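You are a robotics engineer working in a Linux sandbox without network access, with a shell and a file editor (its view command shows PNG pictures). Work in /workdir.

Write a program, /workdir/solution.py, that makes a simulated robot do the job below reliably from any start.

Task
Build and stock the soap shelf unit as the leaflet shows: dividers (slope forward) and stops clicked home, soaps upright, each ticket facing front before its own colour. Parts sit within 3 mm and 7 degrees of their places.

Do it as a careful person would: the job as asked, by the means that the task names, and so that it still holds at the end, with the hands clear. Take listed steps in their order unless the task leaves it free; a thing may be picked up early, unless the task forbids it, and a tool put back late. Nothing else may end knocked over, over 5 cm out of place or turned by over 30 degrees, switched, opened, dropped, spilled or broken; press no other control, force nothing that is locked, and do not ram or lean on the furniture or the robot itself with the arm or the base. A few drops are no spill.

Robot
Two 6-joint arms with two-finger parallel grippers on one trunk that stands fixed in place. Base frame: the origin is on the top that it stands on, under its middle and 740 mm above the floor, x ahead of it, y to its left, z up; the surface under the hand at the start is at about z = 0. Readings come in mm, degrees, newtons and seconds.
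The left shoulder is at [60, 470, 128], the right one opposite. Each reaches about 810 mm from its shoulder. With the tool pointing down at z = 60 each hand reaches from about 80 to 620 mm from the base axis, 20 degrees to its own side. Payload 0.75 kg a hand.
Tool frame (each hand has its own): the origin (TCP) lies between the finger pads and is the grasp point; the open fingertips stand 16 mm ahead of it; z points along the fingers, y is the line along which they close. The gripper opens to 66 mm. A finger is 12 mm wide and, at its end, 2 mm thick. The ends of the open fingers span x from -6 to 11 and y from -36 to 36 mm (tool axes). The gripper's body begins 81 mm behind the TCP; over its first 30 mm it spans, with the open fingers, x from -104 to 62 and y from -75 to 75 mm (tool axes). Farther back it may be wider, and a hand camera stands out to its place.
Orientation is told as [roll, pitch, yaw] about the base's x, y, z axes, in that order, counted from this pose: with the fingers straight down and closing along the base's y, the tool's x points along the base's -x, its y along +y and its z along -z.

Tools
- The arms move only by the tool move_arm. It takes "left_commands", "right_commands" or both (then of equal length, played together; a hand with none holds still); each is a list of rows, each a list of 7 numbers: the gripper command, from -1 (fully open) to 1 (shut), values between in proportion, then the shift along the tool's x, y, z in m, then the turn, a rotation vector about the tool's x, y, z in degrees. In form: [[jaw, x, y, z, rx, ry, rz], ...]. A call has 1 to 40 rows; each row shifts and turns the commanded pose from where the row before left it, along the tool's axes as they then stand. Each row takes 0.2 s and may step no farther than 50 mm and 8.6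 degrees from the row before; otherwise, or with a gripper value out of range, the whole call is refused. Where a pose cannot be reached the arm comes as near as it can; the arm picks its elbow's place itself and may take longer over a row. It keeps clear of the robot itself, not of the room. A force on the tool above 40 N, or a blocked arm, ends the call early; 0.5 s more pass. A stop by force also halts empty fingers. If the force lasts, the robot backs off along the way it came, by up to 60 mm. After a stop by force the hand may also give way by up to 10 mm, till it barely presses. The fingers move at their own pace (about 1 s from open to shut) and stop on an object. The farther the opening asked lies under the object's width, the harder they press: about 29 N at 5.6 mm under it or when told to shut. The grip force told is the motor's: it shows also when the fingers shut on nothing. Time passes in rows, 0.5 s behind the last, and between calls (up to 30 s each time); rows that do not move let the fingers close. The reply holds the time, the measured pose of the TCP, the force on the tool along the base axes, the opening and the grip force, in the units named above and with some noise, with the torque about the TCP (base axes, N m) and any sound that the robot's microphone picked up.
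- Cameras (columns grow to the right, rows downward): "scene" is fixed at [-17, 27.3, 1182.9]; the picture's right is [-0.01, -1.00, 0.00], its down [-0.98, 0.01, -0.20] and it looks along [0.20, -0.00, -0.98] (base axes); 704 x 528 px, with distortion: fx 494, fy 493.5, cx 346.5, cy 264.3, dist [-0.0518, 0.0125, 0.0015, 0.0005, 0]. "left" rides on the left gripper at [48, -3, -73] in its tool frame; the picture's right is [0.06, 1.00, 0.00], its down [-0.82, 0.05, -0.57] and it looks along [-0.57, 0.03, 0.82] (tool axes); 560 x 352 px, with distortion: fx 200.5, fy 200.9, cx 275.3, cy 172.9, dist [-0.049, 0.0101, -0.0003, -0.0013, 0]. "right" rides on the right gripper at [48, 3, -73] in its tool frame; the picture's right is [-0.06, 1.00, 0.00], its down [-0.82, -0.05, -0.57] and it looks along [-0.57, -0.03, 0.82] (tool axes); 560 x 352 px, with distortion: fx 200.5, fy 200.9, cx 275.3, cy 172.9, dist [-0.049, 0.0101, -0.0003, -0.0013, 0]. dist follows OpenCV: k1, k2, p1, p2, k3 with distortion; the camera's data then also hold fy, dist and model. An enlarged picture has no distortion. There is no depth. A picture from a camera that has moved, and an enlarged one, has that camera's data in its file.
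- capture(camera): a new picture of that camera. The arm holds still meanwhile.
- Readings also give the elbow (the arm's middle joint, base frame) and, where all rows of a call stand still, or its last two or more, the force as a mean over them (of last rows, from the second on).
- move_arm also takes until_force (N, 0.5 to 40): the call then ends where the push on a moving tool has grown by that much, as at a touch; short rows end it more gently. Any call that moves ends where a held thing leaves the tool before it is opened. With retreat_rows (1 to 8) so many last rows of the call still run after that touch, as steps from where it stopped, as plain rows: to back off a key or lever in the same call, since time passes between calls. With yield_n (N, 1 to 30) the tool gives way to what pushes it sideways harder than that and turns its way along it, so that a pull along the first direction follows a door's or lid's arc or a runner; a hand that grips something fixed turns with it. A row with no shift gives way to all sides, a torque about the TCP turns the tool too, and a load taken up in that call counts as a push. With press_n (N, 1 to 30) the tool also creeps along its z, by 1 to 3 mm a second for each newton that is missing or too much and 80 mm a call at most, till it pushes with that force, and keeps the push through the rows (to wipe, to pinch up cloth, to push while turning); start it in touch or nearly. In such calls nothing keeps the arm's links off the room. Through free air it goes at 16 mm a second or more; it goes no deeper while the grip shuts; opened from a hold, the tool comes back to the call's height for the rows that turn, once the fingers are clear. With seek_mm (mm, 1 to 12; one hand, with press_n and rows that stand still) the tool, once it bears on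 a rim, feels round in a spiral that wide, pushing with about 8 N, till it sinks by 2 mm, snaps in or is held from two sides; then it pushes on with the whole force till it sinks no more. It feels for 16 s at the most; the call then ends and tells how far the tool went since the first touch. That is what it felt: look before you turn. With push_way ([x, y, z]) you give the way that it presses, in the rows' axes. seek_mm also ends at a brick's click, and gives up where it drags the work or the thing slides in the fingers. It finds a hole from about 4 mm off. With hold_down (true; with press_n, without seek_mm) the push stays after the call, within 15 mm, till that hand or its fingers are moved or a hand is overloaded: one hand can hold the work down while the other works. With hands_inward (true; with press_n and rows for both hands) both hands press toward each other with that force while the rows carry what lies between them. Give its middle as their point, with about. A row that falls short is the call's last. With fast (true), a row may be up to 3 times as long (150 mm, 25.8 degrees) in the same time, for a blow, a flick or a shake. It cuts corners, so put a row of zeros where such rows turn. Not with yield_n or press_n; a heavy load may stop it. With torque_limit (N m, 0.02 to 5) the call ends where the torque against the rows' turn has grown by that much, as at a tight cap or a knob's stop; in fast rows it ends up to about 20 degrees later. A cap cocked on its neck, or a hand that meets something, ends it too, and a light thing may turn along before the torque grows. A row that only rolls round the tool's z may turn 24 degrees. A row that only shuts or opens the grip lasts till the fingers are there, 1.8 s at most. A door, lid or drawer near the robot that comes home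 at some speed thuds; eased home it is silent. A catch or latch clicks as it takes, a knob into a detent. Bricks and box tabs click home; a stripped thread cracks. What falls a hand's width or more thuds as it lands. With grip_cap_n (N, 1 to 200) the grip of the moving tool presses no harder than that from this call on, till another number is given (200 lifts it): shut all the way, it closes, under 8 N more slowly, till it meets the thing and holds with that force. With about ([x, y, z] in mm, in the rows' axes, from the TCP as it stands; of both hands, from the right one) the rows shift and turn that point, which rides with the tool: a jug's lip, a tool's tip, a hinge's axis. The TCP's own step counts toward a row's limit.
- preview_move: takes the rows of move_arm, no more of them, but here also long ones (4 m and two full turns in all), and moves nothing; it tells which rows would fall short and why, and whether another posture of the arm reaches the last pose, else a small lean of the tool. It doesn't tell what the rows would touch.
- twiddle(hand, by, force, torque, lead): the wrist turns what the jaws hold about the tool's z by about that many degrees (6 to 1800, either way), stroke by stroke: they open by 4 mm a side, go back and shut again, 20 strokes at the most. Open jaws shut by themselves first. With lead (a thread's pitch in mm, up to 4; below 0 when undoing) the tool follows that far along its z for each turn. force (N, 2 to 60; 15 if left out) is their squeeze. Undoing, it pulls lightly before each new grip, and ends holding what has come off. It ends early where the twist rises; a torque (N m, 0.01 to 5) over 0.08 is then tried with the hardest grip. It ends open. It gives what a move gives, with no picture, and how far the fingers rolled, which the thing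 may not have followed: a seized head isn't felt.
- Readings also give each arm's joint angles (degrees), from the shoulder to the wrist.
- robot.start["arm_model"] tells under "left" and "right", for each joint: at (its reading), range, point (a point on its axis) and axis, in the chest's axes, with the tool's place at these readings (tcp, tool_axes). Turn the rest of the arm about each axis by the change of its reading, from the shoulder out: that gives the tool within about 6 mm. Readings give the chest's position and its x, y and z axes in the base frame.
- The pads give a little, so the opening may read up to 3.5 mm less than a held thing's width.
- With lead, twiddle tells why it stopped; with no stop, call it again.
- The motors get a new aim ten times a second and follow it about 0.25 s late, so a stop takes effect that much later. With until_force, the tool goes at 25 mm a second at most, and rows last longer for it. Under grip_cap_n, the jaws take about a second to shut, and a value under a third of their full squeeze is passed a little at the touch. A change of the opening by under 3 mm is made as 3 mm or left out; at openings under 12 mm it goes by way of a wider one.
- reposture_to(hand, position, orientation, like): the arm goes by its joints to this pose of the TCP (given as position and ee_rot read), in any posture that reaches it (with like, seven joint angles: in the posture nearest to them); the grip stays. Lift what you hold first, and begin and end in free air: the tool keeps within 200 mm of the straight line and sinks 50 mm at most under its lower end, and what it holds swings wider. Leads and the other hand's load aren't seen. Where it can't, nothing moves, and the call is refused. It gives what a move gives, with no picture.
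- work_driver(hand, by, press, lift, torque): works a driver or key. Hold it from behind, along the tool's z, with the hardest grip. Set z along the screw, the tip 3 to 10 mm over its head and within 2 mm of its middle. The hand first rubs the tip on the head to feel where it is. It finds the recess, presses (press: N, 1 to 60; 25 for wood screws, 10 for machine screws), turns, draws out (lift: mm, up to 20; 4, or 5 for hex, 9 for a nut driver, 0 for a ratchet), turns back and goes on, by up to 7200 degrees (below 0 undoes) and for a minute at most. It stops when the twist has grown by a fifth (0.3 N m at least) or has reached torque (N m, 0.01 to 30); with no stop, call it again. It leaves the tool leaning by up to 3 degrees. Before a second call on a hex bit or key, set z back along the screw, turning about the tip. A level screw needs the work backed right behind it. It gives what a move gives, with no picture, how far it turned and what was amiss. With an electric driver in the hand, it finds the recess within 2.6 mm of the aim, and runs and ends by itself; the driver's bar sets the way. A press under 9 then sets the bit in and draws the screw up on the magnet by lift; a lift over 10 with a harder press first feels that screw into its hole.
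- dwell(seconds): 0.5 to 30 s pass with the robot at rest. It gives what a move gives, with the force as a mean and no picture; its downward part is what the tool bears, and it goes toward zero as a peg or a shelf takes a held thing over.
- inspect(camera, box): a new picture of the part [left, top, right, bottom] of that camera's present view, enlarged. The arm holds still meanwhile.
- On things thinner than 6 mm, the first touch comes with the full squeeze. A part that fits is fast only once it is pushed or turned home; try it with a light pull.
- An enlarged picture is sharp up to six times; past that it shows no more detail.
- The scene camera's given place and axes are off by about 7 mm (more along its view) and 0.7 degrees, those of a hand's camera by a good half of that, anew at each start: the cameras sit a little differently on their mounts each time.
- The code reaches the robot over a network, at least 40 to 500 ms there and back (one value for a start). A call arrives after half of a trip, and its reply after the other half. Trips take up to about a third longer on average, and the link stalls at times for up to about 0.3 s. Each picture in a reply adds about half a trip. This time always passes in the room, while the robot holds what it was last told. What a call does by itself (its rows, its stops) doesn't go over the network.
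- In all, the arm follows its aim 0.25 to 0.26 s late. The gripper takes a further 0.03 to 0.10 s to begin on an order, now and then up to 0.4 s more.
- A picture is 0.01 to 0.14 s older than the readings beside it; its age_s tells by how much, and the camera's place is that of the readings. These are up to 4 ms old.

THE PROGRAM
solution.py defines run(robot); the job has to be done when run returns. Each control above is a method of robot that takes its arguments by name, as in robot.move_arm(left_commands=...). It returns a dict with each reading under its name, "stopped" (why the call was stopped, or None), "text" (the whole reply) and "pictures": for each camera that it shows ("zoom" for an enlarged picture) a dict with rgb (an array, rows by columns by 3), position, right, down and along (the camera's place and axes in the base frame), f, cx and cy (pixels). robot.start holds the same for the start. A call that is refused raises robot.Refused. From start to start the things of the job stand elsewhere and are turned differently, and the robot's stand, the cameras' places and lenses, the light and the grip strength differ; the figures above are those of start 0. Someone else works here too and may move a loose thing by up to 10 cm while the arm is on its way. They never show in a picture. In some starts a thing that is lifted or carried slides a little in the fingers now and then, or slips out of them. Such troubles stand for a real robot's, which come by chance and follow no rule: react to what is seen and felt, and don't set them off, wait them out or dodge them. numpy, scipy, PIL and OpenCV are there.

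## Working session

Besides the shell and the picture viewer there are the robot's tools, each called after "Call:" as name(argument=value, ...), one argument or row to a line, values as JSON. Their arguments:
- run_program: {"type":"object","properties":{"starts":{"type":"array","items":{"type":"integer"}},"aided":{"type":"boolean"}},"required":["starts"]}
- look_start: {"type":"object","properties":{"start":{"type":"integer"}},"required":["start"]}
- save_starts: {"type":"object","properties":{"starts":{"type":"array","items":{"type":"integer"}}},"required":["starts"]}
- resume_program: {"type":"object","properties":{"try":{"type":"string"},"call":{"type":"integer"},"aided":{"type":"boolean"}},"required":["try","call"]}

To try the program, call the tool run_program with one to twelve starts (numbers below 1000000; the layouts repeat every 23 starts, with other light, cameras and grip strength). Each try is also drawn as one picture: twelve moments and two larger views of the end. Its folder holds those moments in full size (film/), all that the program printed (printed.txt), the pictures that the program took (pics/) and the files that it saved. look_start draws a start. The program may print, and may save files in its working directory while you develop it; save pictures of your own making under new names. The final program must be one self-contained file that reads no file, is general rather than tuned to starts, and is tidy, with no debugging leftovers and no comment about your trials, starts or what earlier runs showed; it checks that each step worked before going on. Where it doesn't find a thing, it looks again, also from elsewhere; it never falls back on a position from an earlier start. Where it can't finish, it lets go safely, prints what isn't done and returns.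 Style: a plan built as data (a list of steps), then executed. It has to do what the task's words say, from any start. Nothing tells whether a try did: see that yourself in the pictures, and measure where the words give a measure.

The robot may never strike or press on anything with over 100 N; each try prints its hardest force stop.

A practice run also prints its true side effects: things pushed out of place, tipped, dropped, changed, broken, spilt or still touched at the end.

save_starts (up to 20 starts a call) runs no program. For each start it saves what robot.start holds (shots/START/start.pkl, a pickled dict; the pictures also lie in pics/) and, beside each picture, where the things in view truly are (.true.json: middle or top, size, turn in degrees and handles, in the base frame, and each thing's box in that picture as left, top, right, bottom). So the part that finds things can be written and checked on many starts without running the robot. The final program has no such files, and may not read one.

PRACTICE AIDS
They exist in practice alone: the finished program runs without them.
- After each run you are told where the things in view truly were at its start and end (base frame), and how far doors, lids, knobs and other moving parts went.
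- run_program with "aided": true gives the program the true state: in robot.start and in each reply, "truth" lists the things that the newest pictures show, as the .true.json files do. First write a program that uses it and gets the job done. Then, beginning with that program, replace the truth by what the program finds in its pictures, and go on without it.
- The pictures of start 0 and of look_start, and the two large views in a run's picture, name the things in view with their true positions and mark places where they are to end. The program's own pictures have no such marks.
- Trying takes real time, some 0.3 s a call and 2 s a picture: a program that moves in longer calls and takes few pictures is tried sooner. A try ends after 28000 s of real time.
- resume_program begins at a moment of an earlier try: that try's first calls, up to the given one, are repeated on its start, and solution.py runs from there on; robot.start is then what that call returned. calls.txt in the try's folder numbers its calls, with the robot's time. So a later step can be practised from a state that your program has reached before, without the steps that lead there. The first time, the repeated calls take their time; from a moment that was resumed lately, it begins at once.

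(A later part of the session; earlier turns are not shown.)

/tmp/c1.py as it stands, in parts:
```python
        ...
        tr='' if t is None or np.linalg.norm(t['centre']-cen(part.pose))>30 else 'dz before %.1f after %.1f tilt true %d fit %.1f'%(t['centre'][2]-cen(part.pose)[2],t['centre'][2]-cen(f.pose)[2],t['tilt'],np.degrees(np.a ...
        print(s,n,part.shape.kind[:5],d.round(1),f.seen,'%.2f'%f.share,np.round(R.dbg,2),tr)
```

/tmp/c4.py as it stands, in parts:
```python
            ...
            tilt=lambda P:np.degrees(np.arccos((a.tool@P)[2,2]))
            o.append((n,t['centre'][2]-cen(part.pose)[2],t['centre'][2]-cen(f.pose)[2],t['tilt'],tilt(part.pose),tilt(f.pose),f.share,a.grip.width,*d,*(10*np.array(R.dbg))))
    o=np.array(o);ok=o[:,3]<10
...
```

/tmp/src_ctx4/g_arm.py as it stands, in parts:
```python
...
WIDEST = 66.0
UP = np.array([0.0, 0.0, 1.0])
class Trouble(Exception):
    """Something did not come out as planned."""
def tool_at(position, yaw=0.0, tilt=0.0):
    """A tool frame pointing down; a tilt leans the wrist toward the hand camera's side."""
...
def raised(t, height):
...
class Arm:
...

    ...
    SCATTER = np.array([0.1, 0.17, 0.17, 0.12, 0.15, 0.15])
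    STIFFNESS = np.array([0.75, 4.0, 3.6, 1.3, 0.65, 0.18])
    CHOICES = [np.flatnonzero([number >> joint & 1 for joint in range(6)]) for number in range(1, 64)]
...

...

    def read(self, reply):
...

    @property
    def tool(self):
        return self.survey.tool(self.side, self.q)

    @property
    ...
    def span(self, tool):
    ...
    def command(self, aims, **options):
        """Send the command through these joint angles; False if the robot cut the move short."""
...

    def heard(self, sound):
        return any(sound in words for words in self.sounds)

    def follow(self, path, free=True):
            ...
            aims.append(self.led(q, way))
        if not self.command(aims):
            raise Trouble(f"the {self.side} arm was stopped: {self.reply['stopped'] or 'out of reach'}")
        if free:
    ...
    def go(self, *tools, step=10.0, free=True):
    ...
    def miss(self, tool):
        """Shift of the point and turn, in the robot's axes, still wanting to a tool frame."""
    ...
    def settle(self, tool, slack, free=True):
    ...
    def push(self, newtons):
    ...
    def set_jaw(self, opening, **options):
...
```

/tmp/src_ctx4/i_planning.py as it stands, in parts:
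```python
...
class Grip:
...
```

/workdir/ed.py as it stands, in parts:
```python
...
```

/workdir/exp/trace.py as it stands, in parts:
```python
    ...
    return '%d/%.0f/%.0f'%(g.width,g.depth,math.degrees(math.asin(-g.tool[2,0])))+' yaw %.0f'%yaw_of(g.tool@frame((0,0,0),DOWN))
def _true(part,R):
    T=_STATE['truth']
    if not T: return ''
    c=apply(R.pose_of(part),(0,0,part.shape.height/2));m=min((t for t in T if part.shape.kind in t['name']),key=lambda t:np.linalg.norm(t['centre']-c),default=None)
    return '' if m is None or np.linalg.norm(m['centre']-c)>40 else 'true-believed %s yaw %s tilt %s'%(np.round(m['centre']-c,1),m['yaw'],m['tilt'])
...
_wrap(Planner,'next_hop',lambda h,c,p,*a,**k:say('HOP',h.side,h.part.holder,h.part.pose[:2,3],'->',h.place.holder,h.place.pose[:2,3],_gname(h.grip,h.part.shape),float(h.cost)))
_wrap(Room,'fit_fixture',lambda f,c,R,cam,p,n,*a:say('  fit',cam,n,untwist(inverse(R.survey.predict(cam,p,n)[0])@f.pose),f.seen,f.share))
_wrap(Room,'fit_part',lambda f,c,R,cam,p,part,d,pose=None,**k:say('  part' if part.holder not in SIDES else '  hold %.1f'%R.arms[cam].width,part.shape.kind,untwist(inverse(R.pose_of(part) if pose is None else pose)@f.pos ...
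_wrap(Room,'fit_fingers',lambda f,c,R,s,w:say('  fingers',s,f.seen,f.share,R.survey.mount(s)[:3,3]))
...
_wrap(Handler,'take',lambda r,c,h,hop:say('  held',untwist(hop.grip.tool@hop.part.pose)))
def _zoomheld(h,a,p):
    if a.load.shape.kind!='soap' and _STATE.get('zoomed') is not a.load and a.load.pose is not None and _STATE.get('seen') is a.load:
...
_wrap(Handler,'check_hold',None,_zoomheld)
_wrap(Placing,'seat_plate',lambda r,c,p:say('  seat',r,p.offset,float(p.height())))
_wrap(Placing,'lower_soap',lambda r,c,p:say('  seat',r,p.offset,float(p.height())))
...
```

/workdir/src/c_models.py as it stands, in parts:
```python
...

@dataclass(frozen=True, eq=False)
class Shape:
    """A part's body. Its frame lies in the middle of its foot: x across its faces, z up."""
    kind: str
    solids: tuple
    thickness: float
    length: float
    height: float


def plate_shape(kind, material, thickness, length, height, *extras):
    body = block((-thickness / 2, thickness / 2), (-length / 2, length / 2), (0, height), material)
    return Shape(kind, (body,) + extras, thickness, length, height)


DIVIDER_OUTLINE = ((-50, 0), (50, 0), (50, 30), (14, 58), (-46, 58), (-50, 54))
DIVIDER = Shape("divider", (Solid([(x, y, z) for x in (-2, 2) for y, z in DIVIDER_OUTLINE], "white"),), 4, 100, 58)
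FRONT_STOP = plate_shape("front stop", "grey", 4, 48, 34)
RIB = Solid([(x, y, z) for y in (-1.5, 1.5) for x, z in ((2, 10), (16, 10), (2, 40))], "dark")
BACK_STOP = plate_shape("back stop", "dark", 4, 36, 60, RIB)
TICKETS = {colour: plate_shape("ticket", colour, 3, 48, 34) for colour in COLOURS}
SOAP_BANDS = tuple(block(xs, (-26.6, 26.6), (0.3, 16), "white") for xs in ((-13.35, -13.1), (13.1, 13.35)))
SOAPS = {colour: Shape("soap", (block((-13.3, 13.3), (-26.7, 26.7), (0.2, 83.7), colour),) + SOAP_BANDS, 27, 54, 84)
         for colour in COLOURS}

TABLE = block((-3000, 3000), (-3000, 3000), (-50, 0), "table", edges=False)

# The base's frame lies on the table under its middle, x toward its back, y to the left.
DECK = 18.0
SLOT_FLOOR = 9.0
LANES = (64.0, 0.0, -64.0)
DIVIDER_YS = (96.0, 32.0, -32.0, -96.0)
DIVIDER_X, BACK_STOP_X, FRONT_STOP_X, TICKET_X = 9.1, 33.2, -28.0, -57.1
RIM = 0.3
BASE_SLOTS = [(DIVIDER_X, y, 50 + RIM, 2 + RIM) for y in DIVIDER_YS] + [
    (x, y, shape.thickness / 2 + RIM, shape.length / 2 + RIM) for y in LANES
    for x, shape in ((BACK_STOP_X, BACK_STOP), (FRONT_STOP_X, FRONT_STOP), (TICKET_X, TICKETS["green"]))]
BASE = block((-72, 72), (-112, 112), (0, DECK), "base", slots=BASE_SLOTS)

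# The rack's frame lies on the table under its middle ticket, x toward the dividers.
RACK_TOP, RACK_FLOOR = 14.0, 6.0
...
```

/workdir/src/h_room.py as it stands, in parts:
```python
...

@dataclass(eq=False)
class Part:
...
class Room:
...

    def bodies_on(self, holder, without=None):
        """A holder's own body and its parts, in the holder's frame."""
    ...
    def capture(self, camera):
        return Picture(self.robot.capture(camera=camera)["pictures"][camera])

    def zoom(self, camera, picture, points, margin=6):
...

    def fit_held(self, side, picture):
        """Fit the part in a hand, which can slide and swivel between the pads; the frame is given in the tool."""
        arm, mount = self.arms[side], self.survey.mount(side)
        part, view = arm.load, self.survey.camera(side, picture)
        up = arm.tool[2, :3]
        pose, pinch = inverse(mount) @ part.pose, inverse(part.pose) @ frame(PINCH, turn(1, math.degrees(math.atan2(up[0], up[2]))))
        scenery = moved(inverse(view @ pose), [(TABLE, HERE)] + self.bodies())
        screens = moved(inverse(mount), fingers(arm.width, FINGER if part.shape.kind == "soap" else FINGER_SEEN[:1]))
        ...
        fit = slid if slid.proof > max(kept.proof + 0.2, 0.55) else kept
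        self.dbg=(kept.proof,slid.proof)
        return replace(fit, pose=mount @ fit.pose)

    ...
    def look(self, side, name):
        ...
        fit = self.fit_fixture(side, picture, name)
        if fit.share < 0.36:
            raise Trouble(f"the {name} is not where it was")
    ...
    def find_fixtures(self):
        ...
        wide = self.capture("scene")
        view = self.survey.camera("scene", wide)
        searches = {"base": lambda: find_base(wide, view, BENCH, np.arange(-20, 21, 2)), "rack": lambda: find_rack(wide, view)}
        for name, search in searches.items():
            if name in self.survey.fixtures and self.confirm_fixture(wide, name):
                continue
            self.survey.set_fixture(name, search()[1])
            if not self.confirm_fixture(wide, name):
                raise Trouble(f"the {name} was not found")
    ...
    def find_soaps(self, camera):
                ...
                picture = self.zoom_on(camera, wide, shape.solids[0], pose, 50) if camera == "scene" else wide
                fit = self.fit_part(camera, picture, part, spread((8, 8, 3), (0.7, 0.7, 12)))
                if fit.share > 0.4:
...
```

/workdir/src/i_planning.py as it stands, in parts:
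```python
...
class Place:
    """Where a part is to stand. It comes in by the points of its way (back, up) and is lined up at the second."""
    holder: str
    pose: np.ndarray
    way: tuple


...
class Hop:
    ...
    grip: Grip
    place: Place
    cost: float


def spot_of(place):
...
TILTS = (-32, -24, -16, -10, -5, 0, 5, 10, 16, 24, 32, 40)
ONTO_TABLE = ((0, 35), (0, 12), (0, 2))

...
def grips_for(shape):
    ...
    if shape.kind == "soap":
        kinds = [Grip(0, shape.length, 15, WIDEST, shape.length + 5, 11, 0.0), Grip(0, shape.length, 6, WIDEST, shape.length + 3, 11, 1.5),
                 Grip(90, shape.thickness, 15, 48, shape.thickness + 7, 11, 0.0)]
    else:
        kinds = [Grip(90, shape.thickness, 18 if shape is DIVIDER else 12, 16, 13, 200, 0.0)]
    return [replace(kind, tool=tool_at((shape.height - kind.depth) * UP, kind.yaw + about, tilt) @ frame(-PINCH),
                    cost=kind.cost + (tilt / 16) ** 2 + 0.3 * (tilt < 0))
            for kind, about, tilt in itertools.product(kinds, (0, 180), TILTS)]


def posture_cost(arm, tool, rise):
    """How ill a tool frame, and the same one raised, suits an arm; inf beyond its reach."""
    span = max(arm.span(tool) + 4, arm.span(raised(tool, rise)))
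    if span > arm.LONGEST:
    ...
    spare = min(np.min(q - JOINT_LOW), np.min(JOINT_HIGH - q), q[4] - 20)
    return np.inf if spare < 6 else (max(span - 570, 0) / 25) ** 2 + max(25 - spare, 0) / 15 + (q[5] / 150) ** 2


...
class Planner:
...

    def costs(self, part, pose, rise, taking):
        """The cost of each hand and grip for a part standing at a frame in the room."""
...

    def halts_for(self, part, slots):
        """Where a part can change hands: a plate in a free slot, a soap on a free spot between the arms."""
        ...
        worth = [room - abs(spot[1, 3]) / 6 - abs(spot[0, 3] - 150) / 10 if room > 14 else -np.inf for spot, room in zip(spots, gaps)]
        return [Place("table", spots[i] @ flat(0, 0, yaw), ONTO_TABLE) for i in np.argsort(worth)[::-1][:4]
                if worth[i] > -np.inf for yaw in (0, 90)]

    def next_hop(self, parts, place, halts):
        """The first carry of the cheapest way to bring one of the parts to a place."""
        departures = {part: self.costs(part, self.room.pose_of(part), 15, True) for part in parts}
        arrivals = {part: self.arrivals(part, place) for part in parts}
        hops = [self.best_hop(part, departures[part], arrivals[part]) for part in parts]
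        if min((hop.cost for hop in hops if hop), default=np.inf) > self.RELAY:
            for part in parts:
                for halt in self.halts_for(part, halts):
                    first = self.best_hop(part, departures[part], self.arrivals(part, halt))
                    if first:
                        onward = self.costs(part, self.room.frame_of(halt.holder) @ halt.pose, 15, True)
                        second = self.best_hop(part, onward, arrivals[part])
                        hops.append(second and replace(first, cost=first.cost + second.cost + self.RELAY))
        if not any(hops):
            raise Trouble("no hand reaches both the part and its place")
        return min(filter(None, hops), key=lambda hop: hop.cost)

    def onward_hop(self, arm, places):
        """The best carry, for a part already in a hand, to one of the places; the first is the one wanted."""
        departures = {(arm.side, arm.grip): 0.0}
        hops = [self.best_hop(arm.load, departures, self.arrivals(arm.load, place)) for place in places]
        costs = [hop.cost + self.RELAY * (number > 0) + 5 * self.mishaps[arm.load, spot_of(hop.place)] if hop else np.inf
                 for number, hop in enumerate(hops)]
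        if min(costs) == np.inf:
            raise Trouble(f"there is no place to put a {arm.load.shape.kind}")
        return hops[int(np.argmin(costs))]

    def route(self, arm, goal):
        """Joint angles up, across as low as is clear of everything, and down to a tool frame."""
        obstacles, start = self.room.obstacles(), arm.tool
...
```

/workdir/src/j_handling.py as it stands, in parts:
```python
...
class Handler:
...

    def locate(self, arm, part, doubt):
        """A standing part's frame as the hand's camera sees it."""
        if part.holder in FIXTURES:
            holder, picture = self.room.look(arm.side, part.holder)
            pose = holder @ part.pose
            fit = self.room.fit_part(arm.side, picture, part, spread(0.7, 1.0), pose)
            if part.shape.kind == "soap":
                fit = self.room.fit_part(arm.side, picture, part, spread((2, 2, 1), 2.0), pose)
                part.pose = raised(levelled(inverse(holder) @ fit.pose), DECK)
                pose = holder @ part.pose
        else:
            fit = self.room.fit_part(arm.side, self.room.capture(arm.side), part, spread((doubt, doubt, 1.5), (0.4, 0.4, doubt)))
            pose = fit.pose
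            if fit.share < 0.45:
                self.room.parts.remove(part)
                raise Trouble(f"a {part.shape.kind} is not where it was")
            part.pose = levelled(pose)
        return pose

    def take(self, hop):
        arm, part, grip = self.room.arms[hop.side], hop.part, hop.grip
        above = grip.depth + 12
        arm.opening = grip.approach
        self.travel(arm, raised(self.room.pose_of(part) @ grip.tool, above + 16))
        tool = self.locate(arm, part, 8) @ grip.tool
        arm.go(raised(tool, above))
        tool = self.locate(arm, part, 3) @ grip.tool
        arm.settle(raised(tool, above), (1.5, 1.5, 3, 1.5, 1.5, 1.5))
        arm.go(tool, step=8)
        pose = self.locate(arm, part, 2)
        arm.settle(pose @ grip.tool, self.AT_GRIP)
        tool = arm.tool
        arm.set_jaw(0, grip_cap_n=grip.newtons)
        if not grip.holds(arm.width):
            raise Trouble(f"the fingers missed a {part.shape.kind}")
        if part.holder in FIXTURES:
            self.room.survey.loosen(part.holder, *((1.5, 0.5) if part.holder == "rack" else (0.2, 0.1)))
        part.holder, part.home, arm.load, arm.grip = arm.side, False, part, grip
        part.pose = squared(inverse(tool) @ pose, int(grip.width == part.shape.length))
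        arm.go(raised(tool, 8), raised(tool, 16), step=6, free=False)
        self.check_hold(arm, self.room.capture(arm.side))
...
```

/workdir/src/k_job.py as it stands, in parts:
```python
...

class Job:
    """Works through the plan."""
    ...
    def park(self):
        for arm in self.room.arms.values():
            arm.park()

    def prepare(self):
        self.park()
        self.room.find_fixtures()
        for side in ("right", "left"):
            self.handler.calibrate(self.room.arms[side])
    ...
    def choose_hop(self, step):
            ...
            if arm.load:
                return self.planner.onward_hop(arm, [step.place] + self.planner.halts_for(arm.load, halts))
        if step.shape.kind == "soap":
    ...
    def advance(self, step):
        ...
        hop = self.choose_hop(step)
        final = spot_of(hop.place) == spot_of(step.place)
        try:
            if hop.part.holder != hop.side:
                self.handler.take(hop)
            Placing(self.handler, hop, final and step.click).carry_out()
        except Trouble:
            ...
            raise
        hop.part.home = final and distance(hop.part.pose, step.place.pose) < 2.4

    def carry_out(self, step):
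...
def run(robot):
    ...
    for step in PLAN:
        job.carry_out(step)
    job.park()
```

```bash
cd /workdir && python3 - <<'E'
from ed import sub
sub('src/h_room.py',"        self.dbg=(kept.proof,slid.proof)\n","")
sub('/tmp/c1.py',"np.round(R.dbg,2)","'%.2f'%f.proof")
sub('/tmp/c4.py',"*(10*np.array(R.dbg))","10*f.proof")
# ---- arm
sub('src/g_arm.py','STIFFNESS = np.array([0.75, 4.0, 3.6, 1.3, 0.65, 0.18])','STIFFNESS = np.array([0.75, 4.2, 5.8, 1.3, 1.3, 0.18])')
sub('src/g_arm.py','''        if not self.command(aims):
''','''        if not self.command(aims + aims[-1:] * (2 if np.abs(last - self.q).max() > 12 else 0)):
''')
sub('src/g_arm.py','''    def heard(self, sound):
        return any(sound in words for words in self.sounds)
''','''    @property
    def clicked(self):
        return any("snap" in words for words in self.sounds)
''')
# ---- room
sub('src/h_room.py','''        return Picture(self.robot.capture(camera=camera)["pictures"][camera])
''','''        picture = Picture(self.robot.capture(camera=camera)["pictures"][camera])
        if camera in self.arms:
            self.arms[camera].q = self.survey.stance(camera, picture)[0]
        return picture
''')
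sub('src/h_room.py','''        view = self.survey.camera("scene", wide)
        searches = {"base": lambda: find_base(wide, view, BENCH, np.arange(-20, 21, 2)), "rack": lambda: find_rack(wide, view)}
        for name, search in searches.items():
            if name in self.survey.fixtures and self.confirm_fixture(wide, name):
                continue
            self.survey.set_fixture(name, search()[1])
''','''        for name in FIXTURES:
            if name in self.survey.fixtures and self.confirm_fixture(wide, name):
                continue
            view = self.survey.camera("scene", wide)
            _, pose = find_base(wide, view, BENCH, np.arange(-20, 21, 2)) if name == "base" else find_rack(wide, view)
            self.survey.set_fixture(name, pose)
''')
sub('src/h_room.py','fit.share < 0.36','fit.share < 0.33')
sub('src/h_room.py','''    def fit_held(self, side, picture):
        """Fit the part in a hand, which can slide and swivel between the pads; the frame is given in the tool."""
        arm, mount = self.arms[side], self.survey.mount(side)
        part, view = arm.load, self.survey.camera(side, picture)
        up = arm.tool[2, :3]
        pose, pinch = inverse(mount) @ part.pose, inverse(part.pose) @ frame(PINCH, turn(1, math.degrees(math.atan2(up[0], up[2]))))
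''','''    def fit_held(self, side, picture, swivel=0.0):
        """Fit the part in a hand, which can slide and swivel between the pads; the frame is given in the tool."""
        arm, mount = self.arms[side], self.survey.mount(side)
        part, view, up = arm.load, self.survey.camera(side, picture), arm.tool[2, :3]
        pinch = inverse(part.pose) @ frame(PINCH, turn(1, math.degrees(math.atan2(up[0], up[2]))))
        pose = inverse(mount) @ part.pose @ pinch @ frame(rotation=turn(1, swivel)) @ inverse(pinch)
''')
sub('src/h_room.py','spread((8, 8, 3), (0.7, 0.7, 12))','spread((8, 8, 3), (0.3, 0.3, 12))')
# ---- planning
sub('src/i_planning.py','''    """Where a part is to stand. It comes in by the points of its way (back, up) and is lined up at the second."""
    holder: str
    pose: np.ndarray
    way: tuple
''','''    """Where a part is to stand. It comes in by the points of its way (x, z) and is lined up at the second;
    where it is held up, it is tried at further offsets (x, y)."""
    holder: str
    pose: np.ndarray
    way: tuple
    offsets: tuple
''')
sub('src/i_planning.py','''    place: Place
    cost: float
''','''    place: Place
    half_turns: int
    cost: float
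''')
sub('src/i_planning.py','ONTO_TABLE = ((0, 35), (0, 12), (0, 2))','ONTO_TABLE = ((0, 40), (0, 16), (0, 2)), ((0, 0),)')
sub('src/i_planning.py','''        kinds = [Grip(0, shape.length, 15, WIDEST, shape.length + 5, 11, 0.0), Grip(0, shape.length, 6, WIDEST, shape.length + 3, 11, 1.5),
                 Grip(90, shape.thickness, 15, 48, shape.thickness + 7, 11, 0.0)]
    else:
        kinds = [Grip(90, shape.thickness, 18 if shape is DIVIDER else 12, 16, 13, 200, 0.0)]
    return [replace(kind, tool=tool_at((shape.height - kind.depth) * UP, kind.yaw + about, tilt) @ frame(-PINCH),
                    cost=kind.cost + (tilt / 16) ** 2 + 0.3 * (tilt < 0))
            for kind, about, tilt in itertools.product(kinds, (0, 180), TILTS)]
''','''        kinds = [Grip(0, shape.length, 17, WIDEST, shape.length + 5, 11, 0.0), Grip(0, shape.length, 6, 61, shape.length + 3, 11, 2.0),
                 Grip(90, shape.thickness, 17, 48, shape.thickness + 7, 11, 0.6)]
    else:
        kinds = [Grip(90, shape.thickness, 22 if shape is DIVIDER else 14, 16, 13, 200, 0.0)]
    # Leaned away from its camera, the hand sees no side of what it holds.
    return [replace(kind, tool=tool_at((shape.height - kind.depth) * UP, kind.yaw + about, tilt) @ frame(-PINCH),
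                    cost=kind.cost + (tilt / 16) ** 2 + min(max(-tilt, 0) / 5, 3) * (0.9 if shape.kind == "soap" else 0.3))
            for kind, about, tilt in itertools.product(kinds, (0, 180), TILTS)]
''')
sub('src/i_planning.py','''def posture_cost(arm, tool, rise):
    """How ill a tool frame, and the same one raised, suits an arm; inf beyond its reach."""
''','''def posture_cost(arm, tool, rise, firm):
    """How ill a tool frame, and the same one raised, suits an arm; inf beyond its reach. A stretched arm pushes askew."""
''')
sub('src/i_planning.py','''    return np.inf if spare < 6 else (max(span - 570, 0) / 25) ** 2 + max(25 - spare, 0) / 15 + (q[5] / 150) ** 2
''','''    stretch = (max(span - 570, 0) / 25) ** 2 + firm * (max(arm.span(tool) - 545, 0) / 11) ** 2
    return np.inf if spare < 6 else stretch + max(25 - spare, 0) / 15 + (q[5] / 150) ** 2
''')
s=open('src/i_planning.py').read()
a=s.index('    def costs(self');b=s.index('    def halts_for')
s=s[:a]+'''    def costs(self, part, pose, rise, taking, firm=False):
        """The cost of each hand and grip that a part is or could be in, while it stands at a frame in the room."""
        obstacles, costs = self.room.obstacles(part), {}
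        holds = itertools.product(SIDES, grips_for(part.shape))
        for side, grip in [(part.holder, self.room.arms[part.holder].grip)] if part.holder in SIDES else holds:
            cost = posture_cost(self.room.arms[side], pose @ grip.tool, rise, firm)
            if cost < np.inf:
                cost += crowding_cost(obstacles, pose @ grip.tool, grip.approach if taking else grip.release)
            if cost < np.inf:
                costs[side, grip] = cost + grip.cost / 2
        return costs

    def arrivals(self, part, place, firm=False):
        """The costs at a place, for each way round that the part may go there."""
        pose = self.room.frame_of(place.holder) @ place.pose
        return [self.costs(part, pose @ flat(0, 0, 180 * half_turns), place.way[1][1], False, firm)
                for half_turns in range(2 if part.shape.kind == "soap" else 1)]

    def best_hop(self, part, place, departures, arrivals):
        hops = [Hop(part, *key, place, half_turns, departures[key] + cost + 3 * (self.mishaps[part, key[0]] + self.mishaps[key]))
                for half_turns, costs in enumerate(arrivals) for key, cost in costs.items() if key in departures]
        return min(hops, key=lambda hop: hop.cost, default=None)

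'''+s[b:]
a=s.index('    def next_hop(self');b=s.index('    def route')
s=s[:a]+'''    def next_hop(self, parts, place, halts):
        """The first carry of the cheapest way to bring one of the parts to a place."""
        departures = {part: self.costs(part, self.room.pose_of(part), 15, True) for part in parts}
        arrivals = {part: self.arrivals(part, place, part.shape.clicks) for part in parts}
        hops = [self.best_hop(part, place, departures[part], arrivals[part]) for part in parts]
        if min((hop.cost for hop in hops if hop), default=np.inf) > self.RELAY:
            for part in parts:
                for halt in self.halts_for(part, halts):
                    first = self.best_hop(part, halt, departures[part], self.arrivals(part, halt))
                    if first:
                        onward = self.costs(part, self.room.frame_of(halt.holder) @ halt.pose, 15, True)
                        second = self.best_hop(part, place, onward, arrivals[part])
                        hops.append(second and replace(first, cost=first.cost + second.cost + self.RELAY))
        if not any(hops):
            raise Trouble("no hand reaches both the part and its place")
        return min(filter(None, hops), key=lambda hop: hop.cost)

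    def onward_hop(self, arm, place, halts):
        """The best carry for a part already in a hand: to its place, or else to a halt."""
        part, hops = arm.load, []
        for each in [place] + self.halts_for(part, halts):
            arrivals = self.arrivals(part, each, each is place and part.shape.clicks)
            surplus = self.RELAY * (each is not place) + 5 * self.mishaps[part, spot_of(each)]
            hops.append(self.best_hop(part, each, {(arm.side, arm.grip): surplus}, arrivals))
        if not any(hops):
            raise Trouble(f"there is no place to put a {part.shape.kind}")
        return min(filter(None, hops), key=lambda hop: hop.cost)

'''+s[b:]
s=s.replace('flat(0, 0, yaw), ONTO_TABLE)','flat(0, 0, yaw), *ONTO_TABLE)')
open('src/i_planning.py','w').write(s)
sub('src/c_models.py','''    height: float


def plate_shape''','''    height: float

    @property
    def clicks(self):
        return self.kind not in ("ticket", "soap")


def plate_shape''')
s=open('src/j_handling.py').read()
a=s.index('    def locate(self')
s=s[:a]+'''    def locate(self, arm, part, doubt):
        """A standing part's frame as the hand's camera sees it; a soap may be off by some mm of doubt."""
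        if part.holder in FIXTURES:
            holder, picture = self.room.look(arm.side, part.holder)
        else:
            holder, picture = HERE, self.room.capture(arm.side)
        if part.shape.kind == "soap":
            fit = self.room.fit_part(arm.side, picture, part, spread((doubt, doubt, 1.2), (0.15, 0.15, doubt)), holder @ part.pose)
            if fit.share < 0.4:
                self.room.lose(part)
                raise Trouble("a soap is not where it was")
            part.pose = raised(levelled(inverse(holder) @ fit.pose), part.pose[2, 3])
            return raised(holder @ part.pose, (fit.pose - holder @ part.pose)[2, 3])
        return holder @ part.pose

    def take(self, hop):
        arm, part, grip = self.room.arms[hop.side], hop.part, hop.grip
        above = grip.depth + 12
        arm.opening = grip.approach
        self.travel(arm, raised(self.room.pose_of(part) @ grip.tool, above + 16))
        tool = self.locate(arm, part, 6 if part.holder == "table" else 2) @ grip.tool
        arm.go(raised(tool, above))
        tool = self.locate(arm, part, 2.5) @ grip.tool
        arm.settle(raised(tool, above), (1.5, 1.5, 3, 1.5, 1.5, 1.5))
        arm.go(tool, step=8)
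        pose = self.locate(arm, part, 1)
        arm.settle(pose @ grip.tool, self.AT_GRIP)
        tool = arm.tool
        arm.set_jaw(0, grip_cap_n=grip.newtons)
        if not grip.holds(arm.width):
            self.room.lose(part)
            raise Trouble(f"the fingers missed a {part.shape.kind}")
        if part.holder in FIXTURES:
            self.room.survey.loosen(part.holder, *((1.5, 0.5) if part.holder == "rack" else (0.3, 0.15)))
        part.holder, part.home, arm.load, arm.grip = arm.side, False, part, grip
        part.pose = squared(inverse(tool) @ pose, int(grip.width == part.shape.length))
        arm.go(raised(tool, 8), raised(tool, 18), step=6, free=False)
        self.check_grip(arm)

    def check_grip(self, arm):
        """Make sure that the part is still held."""
        part = arm.load
        if not arm.grip.holds(arm.width):
            self.room.lose(part)
            raise Trouble(f"a {part.shape.kind} slipped out")

    def check_seat(self, arm, wide):
        """See how the part sits in the fingers. If it has swivelled far, the carry has to be planned anew."""
        self.check_grip(arm)
        part, mount = arm.load, self.room.survey.mount(arm.side)
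        picture = self.room.zoom(arm.side, wide, apply(inverse(mount) @ part.pose, part.shape.solids[0].corners), 22)
        fit = self.room.fit_held(arm.side, picture)
        if fit.proof < 0.35 and part.shape.kind == "soap":
            fits = [self.room.fit_held(arm.side, wide, swivel) for swivel in range(-60, 61, 8)]
            fit = max(fits, key=lambda fit: fit.proof * min(fit.seen, 80))
        if fit.proof > 0.5:
            part.pose = fit.pose
        if np.linalg.norm(untwist(arm.grip.tool @ part.pose)[3:]) > 10:
            arm.grip = replace(arm.grip, tool=inverse(part.pose))
            raise Trouble(f"a {part.shape.kind} has swivelled in the fingers")


class Placing:
    """One go at standing a held part in a place."""

    PUSHES = (12, 18, 24, 30, 36)
    AT_GATE = (1.1, 1.1, 2.5, 1.0, 1.0, 0.7)
    AT_REST = (1.2, 1.0, 2.5, 1.5, 1.5, 1.5)

    def __init__(self, handler, hop, final):
        self.handler, self.room, self.final = handler, handler.room, final
        self.arm, self.part, self.place = self.room.arms[hop.side], hop.part, hop.place
        self.about = flat(0, 0, 180 * hop.half_turns)
        self.holder, self.offset = self.room.frame_of(hop.place.holder), (0, 0)

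    def tool(self, x, z):
        """The tool's frame with the part at a point of its way."""
        return self.holder @ self.place.pose @ flat(*self.offset) @ frame((x, 0, z)) @ self.about @ inverse(self.part.pose)

    def height(self):
        return -self.arm.miss(self.tool(0, 0))[2]

    def look(self):
        self.handler.check_grip(self.arm)
        if self.place.holder not in FIXTURES:
            return self.room.capture(self.arm.side)
        self.holder, picture = self.room.look(self.arm.side, self.place.holder)
        return picture

    def feel_to(self, x, z):
        """Make a move that something may hold up."""
        with contextlib.suppress(Trouble):
            self.arm.go(self.tool(x, z), step=5, free=False)
        if not self.arm.clicked:
            self.handler.check_grip(self.arm)

    def feel_top(self):
        """Touch the fixture beside the slot, to learn how far the plate stands out of the fingers."""
        top = FIXTURES[self.place.holder].corners[:, 2].max() - self.place.pose[2, 3]
        self.offset = (-7 if self.part.shape is BACK_STOP else 7, 0)
        self.arm.go(self.tool(*self.place.way[1]))
        self.feel_to(0, top - 2)
        self.arm.push(5)
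        slide = self.height() - top
        self.part.pose = self.part.pose @ frame((0, 0, -slide))
        self.feel_to(*self.place.way[1])

    def seat_plate(self):
        """Enter the slot; a plate that has to click is pushed, harder each time, until it does."""
        arm, click = self.arm, self.final and self.part.shape.clicks
        self.feel_to(*self.place.way[-1])
        if self.height() > 3.5 or self.final:
            arm.push(5)
        for newtons in self.PUSHES if click else ():
            if arm.clicked or self.height() > 5.5:
                break
            arm.push(newtons)
        entered = self.height() < 3.5
        arm.push(0)
        return arm.clicked or (entered and not click)

    def lower_soap(self):
        """Go down stage by stage, as long as nothing holds the soap up."""
        for x, z in self.place.way[2:]:
            self.feel_to(x, z)
            self.look()
            if self.height() > z + 4.5:
                return False
        self.offset = (0, 0)
        self.arm.settle(self.tool(*self.place.way[-1]), self.AT_REST, free=False)
        self.feel_to(self.place.way[-1][0], -1.5)
        return self.height() < 6

    def lead_in(self):
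        start, gate = self.place.way[:2]
        soap = self.part.shape.kind == "soap"
        self.handler.travel(self.arm, self.tool(*start))
        self.handler.check_seat(self.arm, self.look())
        self.arm.go(self.tool(*start), self.tool(*gate))
        self.arm.sounds.clear()
        for number, offset in enumerate(self.place.offsets):
            self.handler.check_seat(self.arm, self.look())
            if number == 1 and not soap:
                self.feel_top()
            self.offset = offset
            self.arm.settle(self.tool(*gate), self.AT_GATE)
            if self.lower_soap() if soap else self.seat_plate():
                return
            self.feel_to(*gate)
        raise Trouble(f"a {self.part.shape.kind} does not go into its place")

    def carry_out(self):
        """Stand the part in its place, let go, and look at it."""
        arm, part = self.arm, self.part
        self.lead_in()
        arm.set_jaw(arm.grip.release)
        part.holder, part.pose, arm.load = self.place.holder, self.place.pose @ self.about, None
        part.home = arm.clicked or self.final
        if part.holder in FIXTURES:
            self.room.survey.loosen(part.holder, 0.3, 0.15)
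        tool = arm.tool
        arm.go(raised(tool, 14), raised(tool, arm.grip.depth + 22), step=8, free=False)
        self.handler.locate(arm, part, 2)
        part.home &= distance(part.pose, self.place.pose) < 2.8
'''
open('src/j_handling.py','w').write(s)
sub('src/h_room.py','''    def bodies_on(self''','''    def lose(self, part):
        """Forget where a part is."""
        if part.holder in self.arms:
            self.arms[part.holder].load = None
        self.parts.remove(part)

    def bodies_on(self''')
s=open('src/k_job.py').read()
a=s.index('@dataclass');b=s.index('class Job:')
s=s[:a]+'''@dataclass(frozen=True, eq=False)
class Step:
    """One part of the leaflet: its name, its shape and its place in the base."""
    name: str
    shape: Shape
    place: Place


AROUND_SLOT = ((0, 0), (0, 0), (0, 2), (0, -2), (1.5, 0), (-1.5, 0), (0, 4), (0, -4), (0, 0))
AROUND_LANE = ((0, 0), (-1.5, 0), (-1.5, 2), (-1.5, -2), (-3.5, 0), (1.5, 0))
INTO_FRONT_ROW = ((6, 68), (5, 59), (5, 40), (4, 15), (-0.3, 2))
INTO_BACK_ROW = ((14, 70), (-2, 60), (-2, 42), (-0.8, 22), (0, 2))
FRONT_SOAP_X, BACK_SOAP_X = -12.2, 16.5


def slot(x, y, yaw, start):
    return Place("base", flat(x, y, yaw, SLOT_FLOOR), ((0, start), (0, 18), (0, 2.5)), AROUND_SLOT)


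def shelf(x, y, way):
    return Place("base", flat(x, y, 0, DECK), way, AROUND_LANE)


# The slots fill from the right, so that a free one is left in which a part can change hands.
# The middle soaps come last, so that only they have to be gripped between neighbours.
FROM_RIGHT = list(zip(COLOURS, LANES))[::-1]
MIDDLE_LAST = sorted(FROM_RIGHT, key=lambda lane: lane[1] == 0)
PLAN = [
    *(Step(f"divider {n} from the right", DIVIDER, slot(DIVIDER_X, y, 90, 36)) for n, y in enumerate(DIVIDER_YS[::-1], 1)),
    *(Step(f"front stop of the {colour} lane", FRONT_STOP, slot(FRONT_STOP_X, y, 0, 60)) for colour, y in FROM_RIGHT),
    *(Step(f"back stop of the {colour} lane", BACK_STOP, slot(BACK_STOP_X, y, 0, 70)) for colour, y in FROM_RIGHT),
    *(Step(f"{colour} ticket", TICKETS[colour], slot(TICKET_X, y, 0, 36)) for colour, y in FROM_RIGHT),
    *(Step(f"front {colour} soap", SOAPS[colour], shelf(FRONT_SOAP_X, y, INTO_FRONT_ROW)) for colour, y in MIDDLE_LAST),
    *(Step(f"back {colour} soap", SOAPS[colour], shelf(BACK_SOAP_X, y, INTO_BACK_ROW)) for colour, y in MIDDLE_LAST),
]

RACK_SLOTS = [(part.shape.kind, Place("rack", part.pose, ((0, 68), (0, 17), (0, 2)), AROUND_SLOT)) for part in racked_parts()]
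SLOTS = [(step.shape.kind, step.place) for step in PLAN] + RACK_SLOTS


'''+s[b:]
s=s.replace("return self.planner.onward_hop(arm, [step.place] + self.planner.halts_for(arm.load, halts))","return self.planner.onward_hop(arm, step.place, halts)")
s=s.replace('''        final = spot_of(hop.place) == spot_of(step.place)
''','').replace('final and step.click','hop.place is step.place').replace('''        hop.part.home = final and distance(hop.part.pose, step.place.pose) < 2.4
''','')
s=s.replace('''        for arm in self.room.arms.values():
            if arm.load is None and arm.opening == 0:
''','''        for arm in self.room.arms.values():
            if arm.load:
                arm.set_jaw(0)
                with contextlib.suppress(Trouble):
                    self.handler.check_grip(arm)
            if arm.load is None and arm.opening == 0:
''')
s=s.replace('''        job.carry_out(step)
    job.park()''','''        if not job.carry_out(step):
            break
    job.park()''')
open('src/k_job.py','w').write(s)
# ---- tracer
s=open('exp/trace.py').read()
a=s.index('def _zoomheld');b=s.index("_wrap(Placing,'seat_plate'")
s=s[:a]+'''_wrap(Room,'fit_held',lambda f,c,R,side,p,sw=0:sw or say('  hold %.1f'%R.arms[side].width,R.arms[side].load.shape.kind,untwist(inverse(R.arms[side].load.pose)@f.pose),f.seen,float(f.proof),_true(R.arms[side].load,R,f.pose)))
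_wrap(Room,'lose',None,lambda R,p:say('LOSE',_shape(p.shape),p.holder,R.pose_of(p)[:3,3]))
_wrap(Placing,'feel_top',lambda r,c,p:say('  felt',untwist(inverse(c)@p.part.pose)),lambda p:p.part.pose)
'''+s[b:]
s=s.replace('def _true(part,R):','def _true(part,R,pose=None):').replace("c=apply(R.pose_of(part),(0,0,part.shape.height/2))","c=apply(R.pose_of(part) if pose is None else R.frame_of(part.holder)@pose,(0,0,part.shape.height/2))")
s=s.replace("f.seen,f.share,_true(part,R)))","f.seen,float(f.share),_true(part,R)))").replace("f.seen,f.share))","f.seen,float(f.share)))")
open('exp/trace.py','w').write(s)
E
python3 build.py exp/trace.py && python3 -c "import solution" && cat /tmp/p1.py
```

```text
import sys,time; sys.path.insert(0,'/workdir')
from dev import *; from lib import *
class Fake:
    def __init__(s,st): s.start=st
def setup(n):
    s=pickle.load(open(f'/workdir/shots/{n}/start.pkl','rb'));p=Picture(s['pictures']['scene'])
    tr=json.load(open(f'/workdir/shots/{n}/pics/000_scene.true.json'))['things']
    _,B=find_base(p,p.pose,BENCH,np.arange(-20,21,2));_,Rk=find_rack(p,p.pose)
    g=[x for x in tr if x['name']=='green price ticket'][0];off=np.array(g['centre'][:2])-Rk[:2,3]
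    J=Job(Fake(s));R=J.room
    R.survey.set_fixture('base',flat(*(B[:2,3]+off)));R.survey.set_fixture('rack',flat(*g['centre'][:2],g['yaw']+90))
    R.surroundings=keep_outs(R.frame_of('base'),R.frame_of('rack'))
    for x in tr:
        if 'soap' in x['name']: R.parts.append(Part(SOAPS[x['name'].split()[0]],'table',flat(*x['centre'][:2],x['yaw']+90)))
    return J
def gname(g,shape):
    i=grips_for(shape).index(g);return 'WwSsTt'[i//12+(0 if shape.kind=='soap' else 4)]+str(TILTS[i%12])
if __name__=='__main__':
  for n in map(int,sys.argv[1:]):
    J=setup(n);R=J.room;t=time.time();o=f"{n} base {R.frame_of('base')[:2,3].round()} rack {R.frame_of('rack')[:2,3]} soaps {len(R.parts)-13}:";hops=0
    for step in PLAN:
        o+=' |'
        for k in range(4):
            if J.done(step):break
            parts=[p for p in R.parts if p.shape is step.shape and not p.home];parts=[p for p in parts if p.holder=='base'] or parts
            if not parts: o+=' none';break
            halts=[x for kk,x in SLOTS if kk==step.shape.kind and x is not step.place and not J.occupant(x)]
            try: h=J.planner.next_hop(parts,step.place,halts)
            except Trouble: o+=' FAIL';break
            h.part.holder,h.part.pose=h.place.holder,h.place.pose;h.part.home=h.place.holder=='base' and distance(h.place.pose,step.place.pose)<1
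            o+=f" {h.side[0].upper()}{gname(h.grip,step.shape)}:{h.cost:.0f}{'' if h.place.holder=='base' else h.place.holder[0]}";hops+=1
    print(o,'hops',hops,f'{time.time()-t:.0f}s',flush=True)
```

```bash
cd /workdir && python3 - <<'E'
from ed import sub
sub('src/k_job.py','''        if not job.carry_out(step):
            break
''','''        job.carry_out(step)
''')
E
python3 build.py exp/trace.py; (python3 /tmp/p1.py 0 1 2 3 4 5 6 7 8 9 > /tmp/o1.txt &  python3 /tmp/p1.py 10 11 12 13 14 15 16 17 18 19 > /tmp/o2.txt; wait); cat /tmp/o1.txt /tmp/o2.txt | sed 's/ rack .* soaps//'
```

```text
0 base [ 288. -149.] 6: | RT16:3 | RT16:4 | RT24:6 | Lt24:4 | RT0:3 | RT5:5 | Lt0:15r RT0:3 | RT0:0 | RT10:1 | RT24:4 | RT16:4 | RT0:0 | RT5:0 | Rw0:0 | Rw0:0 | RT0:1 | Rw0:1 | Rw0:0 | RS-10:7 hops 20 2s
1 base [283.   3.] 6: | Lt0:8 Rt0:0 | Lt10:1 | Lt0:0 | Lt0:0 | Lt5:7 | Lt0:3 | Lt0:4 | Lt16:2 | Lt5:0 | Lt-5:1 | Lt-5:4 | Lt0:0 | Lt0:0 | RT5:1 | RT16:2 | Rt0:1 | Rw-16:4 | RW0:7t Lw0:0 | Rs0:4 hops 21 3s
2 base [ 279. -103.] 6: | Lt0:8 Rt0:0 | Lt0:8 Rt0:0 | Lt0:8 Rt0:0 | Lt0:0 | RT10:9 | Lt0:11 RT0:1 | Lt0:5 | RT16:2 | Lt24:6 | LT-5:8 | Lt-5:9 RT0:0 | RT10:1 | Lt0:0 | Rw0:0 | RW0:0 | Rt0:1 | Rw0:1 | Rw0:0 | RS0:4 hops 24 3s
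3 base [ 284. -151.] 6: | Rt-16:6 | RT24:7 | Lt10:9 Rt0:0 | Lt24:4 | RT0:3 | RT5:5 | Lt0:15r RT0:3 | RT5:0 | RT16:1 | RT32:6 | RT16:4 | RT0:0 | RT10:0 | RW0:0 | Rw0:0 | Rt0:1 | RW0:1 | Rw0:1 | RS10:6 hops 21 2s
4 base [290. -50.] 6: | Lt0:8 Rt0:0 | Lt0:8 Rt0:0 | Lt5:1 | Lt0:0 | Lt0:11 RT0:1 | Lt5:5 | Lt0:4 | RT24:3 | Lt16:1 | Lt0:1 | Lt-10:8 RT0:0 | Lt5:0 | Lt0:0 | Rw0:0 | Lw0:0 | Rt0:1 | Rw0:0 | RW0:1 | Rs0:4 hops 23 3s
5 base [289.   3.] 6: | Lt0:8 Rt0:0 | Lt10:2 | Lt0:0 | Lt0:0 | Lt5:8 | Lt0:3 | Lt0:4 | Lt16:3 | Lt5:0 | Lt-5:1 | Lt-5:3 | Lt0:0 | Lt0:0 | RW0:0 | RT16:2 | RT0:1 | Rw0:1 | Rw5:8t Lw0:0 | Rs0:6 hops 21 3s
6 base [282. -49.] 6: | Lt0:8 Rt0:0 | Lt0:8 Rt0:0 | Lt5:1 | Lt0:0 | Lt0:11 RT0:1 | Lt5:5 | Lt0:4 | RT24:5 | Lt16:1 | Lt0:1 | Lt-10:8 RT0:0 | Lt0:0 | Lt0:0 | RW10:2 | Rw0:0 | Rt0:1 | Rw-24:6 | Rw0:1 | Rs0:4 hops 23 3s
7 base [284. -51.] 6: | Lt0:8 Rt0:0 | Lt0:8 Rt0:0 | Lt5:1 | Lt0:0 | Lt0:11 RT0:1 | Lt5:5 | Lt0:4 | Lt32:6 | Lt16:1 | Lt0:1 | Lt-10:8 RT0:0 | Lt5:0 | Lt0:0 | Rw5:0 | RW0:0 | Rt0:1 | RW0:0 | Rw0:1 | LW10:11t RS0:4 hops 24 4s
8 base [290. -53.] 6: | Lt0:8 Rt0:0 | Lt0:8 Rt0:0 | Lt10:1 | Lt0:0 | Lt0:11 RT0:1 | Lt5:6 | Lt0:4 | RT24:4 | Lt16:2 | Lt0:2 | Lt-10:8 RT0:0 | Lt5:0 | Lt0:0 | RW-5:1 | RW0:0 | RT0:1 | RS16:6 | RW0:1 | LW0:11t RS0:4 hops 24 4s
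9 base [285. -53.] 6: | Lt0:8 Rt0:0 | Lt0:8 Rt0:0 | Lt10:1 | Lt0:0 | Lt0:11 RT0:1 | Lt5:5 | Lt0:4 | RT32:6 | Lt16:1 | Lt0:1 | Lt-10:8 RT0:0 | Lt5:0 | Lt0:0 | RW0:0 | Rw0:0 | RT0:1 | RW0:1 | RW0:1 | Rs0:4 hops 23 3s
10 base [281. -50.] 6: | Lt0:8 Rt0:0 | Lt0:8 Rt0:0 | Lt5:1 | Lt0:0 | Lt0:11 RT0:1 | Lt5:5 | Lt0:4 | RT24:4 | Lt16:1 | Lt0:1 | Lt-10:8 RT0:0 | Lt5:0 | Lt0:0 | Rw0:0 | Rw0:0 | Rt0:1 | Rw0:1 | Rw0:1 | RS10:5 hops 23 3s
11 base [284. -48.] 6: | Lt0:8 Rt0:0 | Lt0:8 Rt0:0 | Lt5:1 | Lt0:0 | Lt0:11 RT0:1 | Lt5:4 | Lt0:4 | RT24:4 | Lt16:1 | Lt0:1 | Lt-10:8 RT0:0 | Lt0:0 | Lt0:0 | Rw0:0 | RW0:0 | RT5:1 | RW0:1 | RW0:1 | RS0:4 hops 23 3s
12 base [286. -42.] 5: | Lt0:8 Rt0:0 | Lt0:8 Rt0:0 | Lt5:0 | Lt0:0 | Lt0:11 RT0:1 | Lt5:4 | Lt0:4 | RT24:4 | Lt16:1 | Lt-5:1 | Lt-10:10 RT10:2 | Lt16:2 | Lt0:0 | Rw0:0 | LW5:0 | Rt0:1 | RW0:0 | RW0:1 | none hops 22 3s
13 base [284. -93.] 6: | Lt0:8 Rt0:0 | Lt0:8 Rt0:0 | Lt24:6 | Lt0:0 | RT5:5 | Lt0:11 RT0:1 | Lt0:4 | RT16:1 | Lt24:4 | LT-5:6 | Lt-10:9 RT0:0 | RT5:0 | Lt0:0 | Rw0:0 | RW0:0 | RT0:1 | RW0:0 | RW0:1 | Rs0:5 hops 23 2s
14 base [286. -99.] 6: | Lt0:8 Rt0:0 | Lt0:8 Rt0:0 | Lt0:8 Rt0:0 | Lt0:0 | RT5:5 | Lt0:11 RT0:1 | Lt0:5 | RT16:1 | RT24:4 | LT-5:8 | Lt-5:9 RT0:0 | RT10:1 | Lt0:0 | Rw0:0 | RW0:0 | RT5:1 | Rw0:1 | Rw0:0 | Rs0:4 hops 24 3s
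15 base [281. -51.] 6: | Lt0:8 Rt0:0 | Lt0:8 Rt0:0 | Lt5:1 | Lt0:0 | Lt0:11 RT0:1 | Lt5:5 | Lt0:4 | Lt32:6 | Lt16:1 | Lt0:1 | Lt-10:8 RT0:0 | Lt5:0 | Lt0:0 | Rw0:0 | Rw0:0 | RT0:1 | Rw0:1 | RW0:1 | LW5:11t RS0:4 hops 24 4s
16 base [286. -51.] 6: | Lt0:8 Rt0:0 | Lt0:8 Rt0:0 | Lt5:1 | Lt0:0 | RT10:9 | Lt5:5 | Lt0:4 | RT16:2 | Lt16:1 | Lt0:1 | Lt-10:8 RT0:0 | Lt5:0 | Lt0:0 | Rw0:0 | RW0:0 | RT0:1 | RW0:0 | RW0:2 | RS5:4 hops 22 3s
17 base [289. -52.] 6: | Lt0:8 Rt0:0 | Lt0:8 Rt0:0 | Lt10:1 | Lt0:0 | Lt0:11 RT0:1 | Lt5:5 | Lt0:4 | RT24:4 | Lt16:2 | Lt0:2 | Lt-10:8 RT0:0 | Lt5:0 | Lt0:0 | Rw0:0 | RW0:0 | Rt0:1 | RW0:0 | Lw0:1 | RS0:4 hops 23 3s
18 base [289. -48.] 6: | Lt0:8 Rt0:0 | Lt0:8 Rt0:0 | Lt5:1 | Lt0:0 | RT10:10 | Lt5:5 | Lt0:4 | RT24:3 | Lt16:1 | Lt0:1 | Lt-10:8 RT0:0 | Lt5:0 | Lt0:0 | Rw0:0 | Rw5:0 | RT0:1 | RW0:0 | Rw0:1 | Rs10:5 hops 22 3s
19 base [287.   1.] 6: | Lt0:8 Rt5:1 | Lt10:2 | Lt0:0 | Lt0:0 | Lt5:8 | Lt0:3 | Lt0:4 | Lt24:3 | Lt5:0 | Lt-5:1 | Lt-5:4 | Lt0:0 | Lt0:0 | RW0:0 | RT10:2 | Rt0:1 | RW16:3 | Rw5:8t Lw0:0 | Ls0:4 hops 21 3s
```

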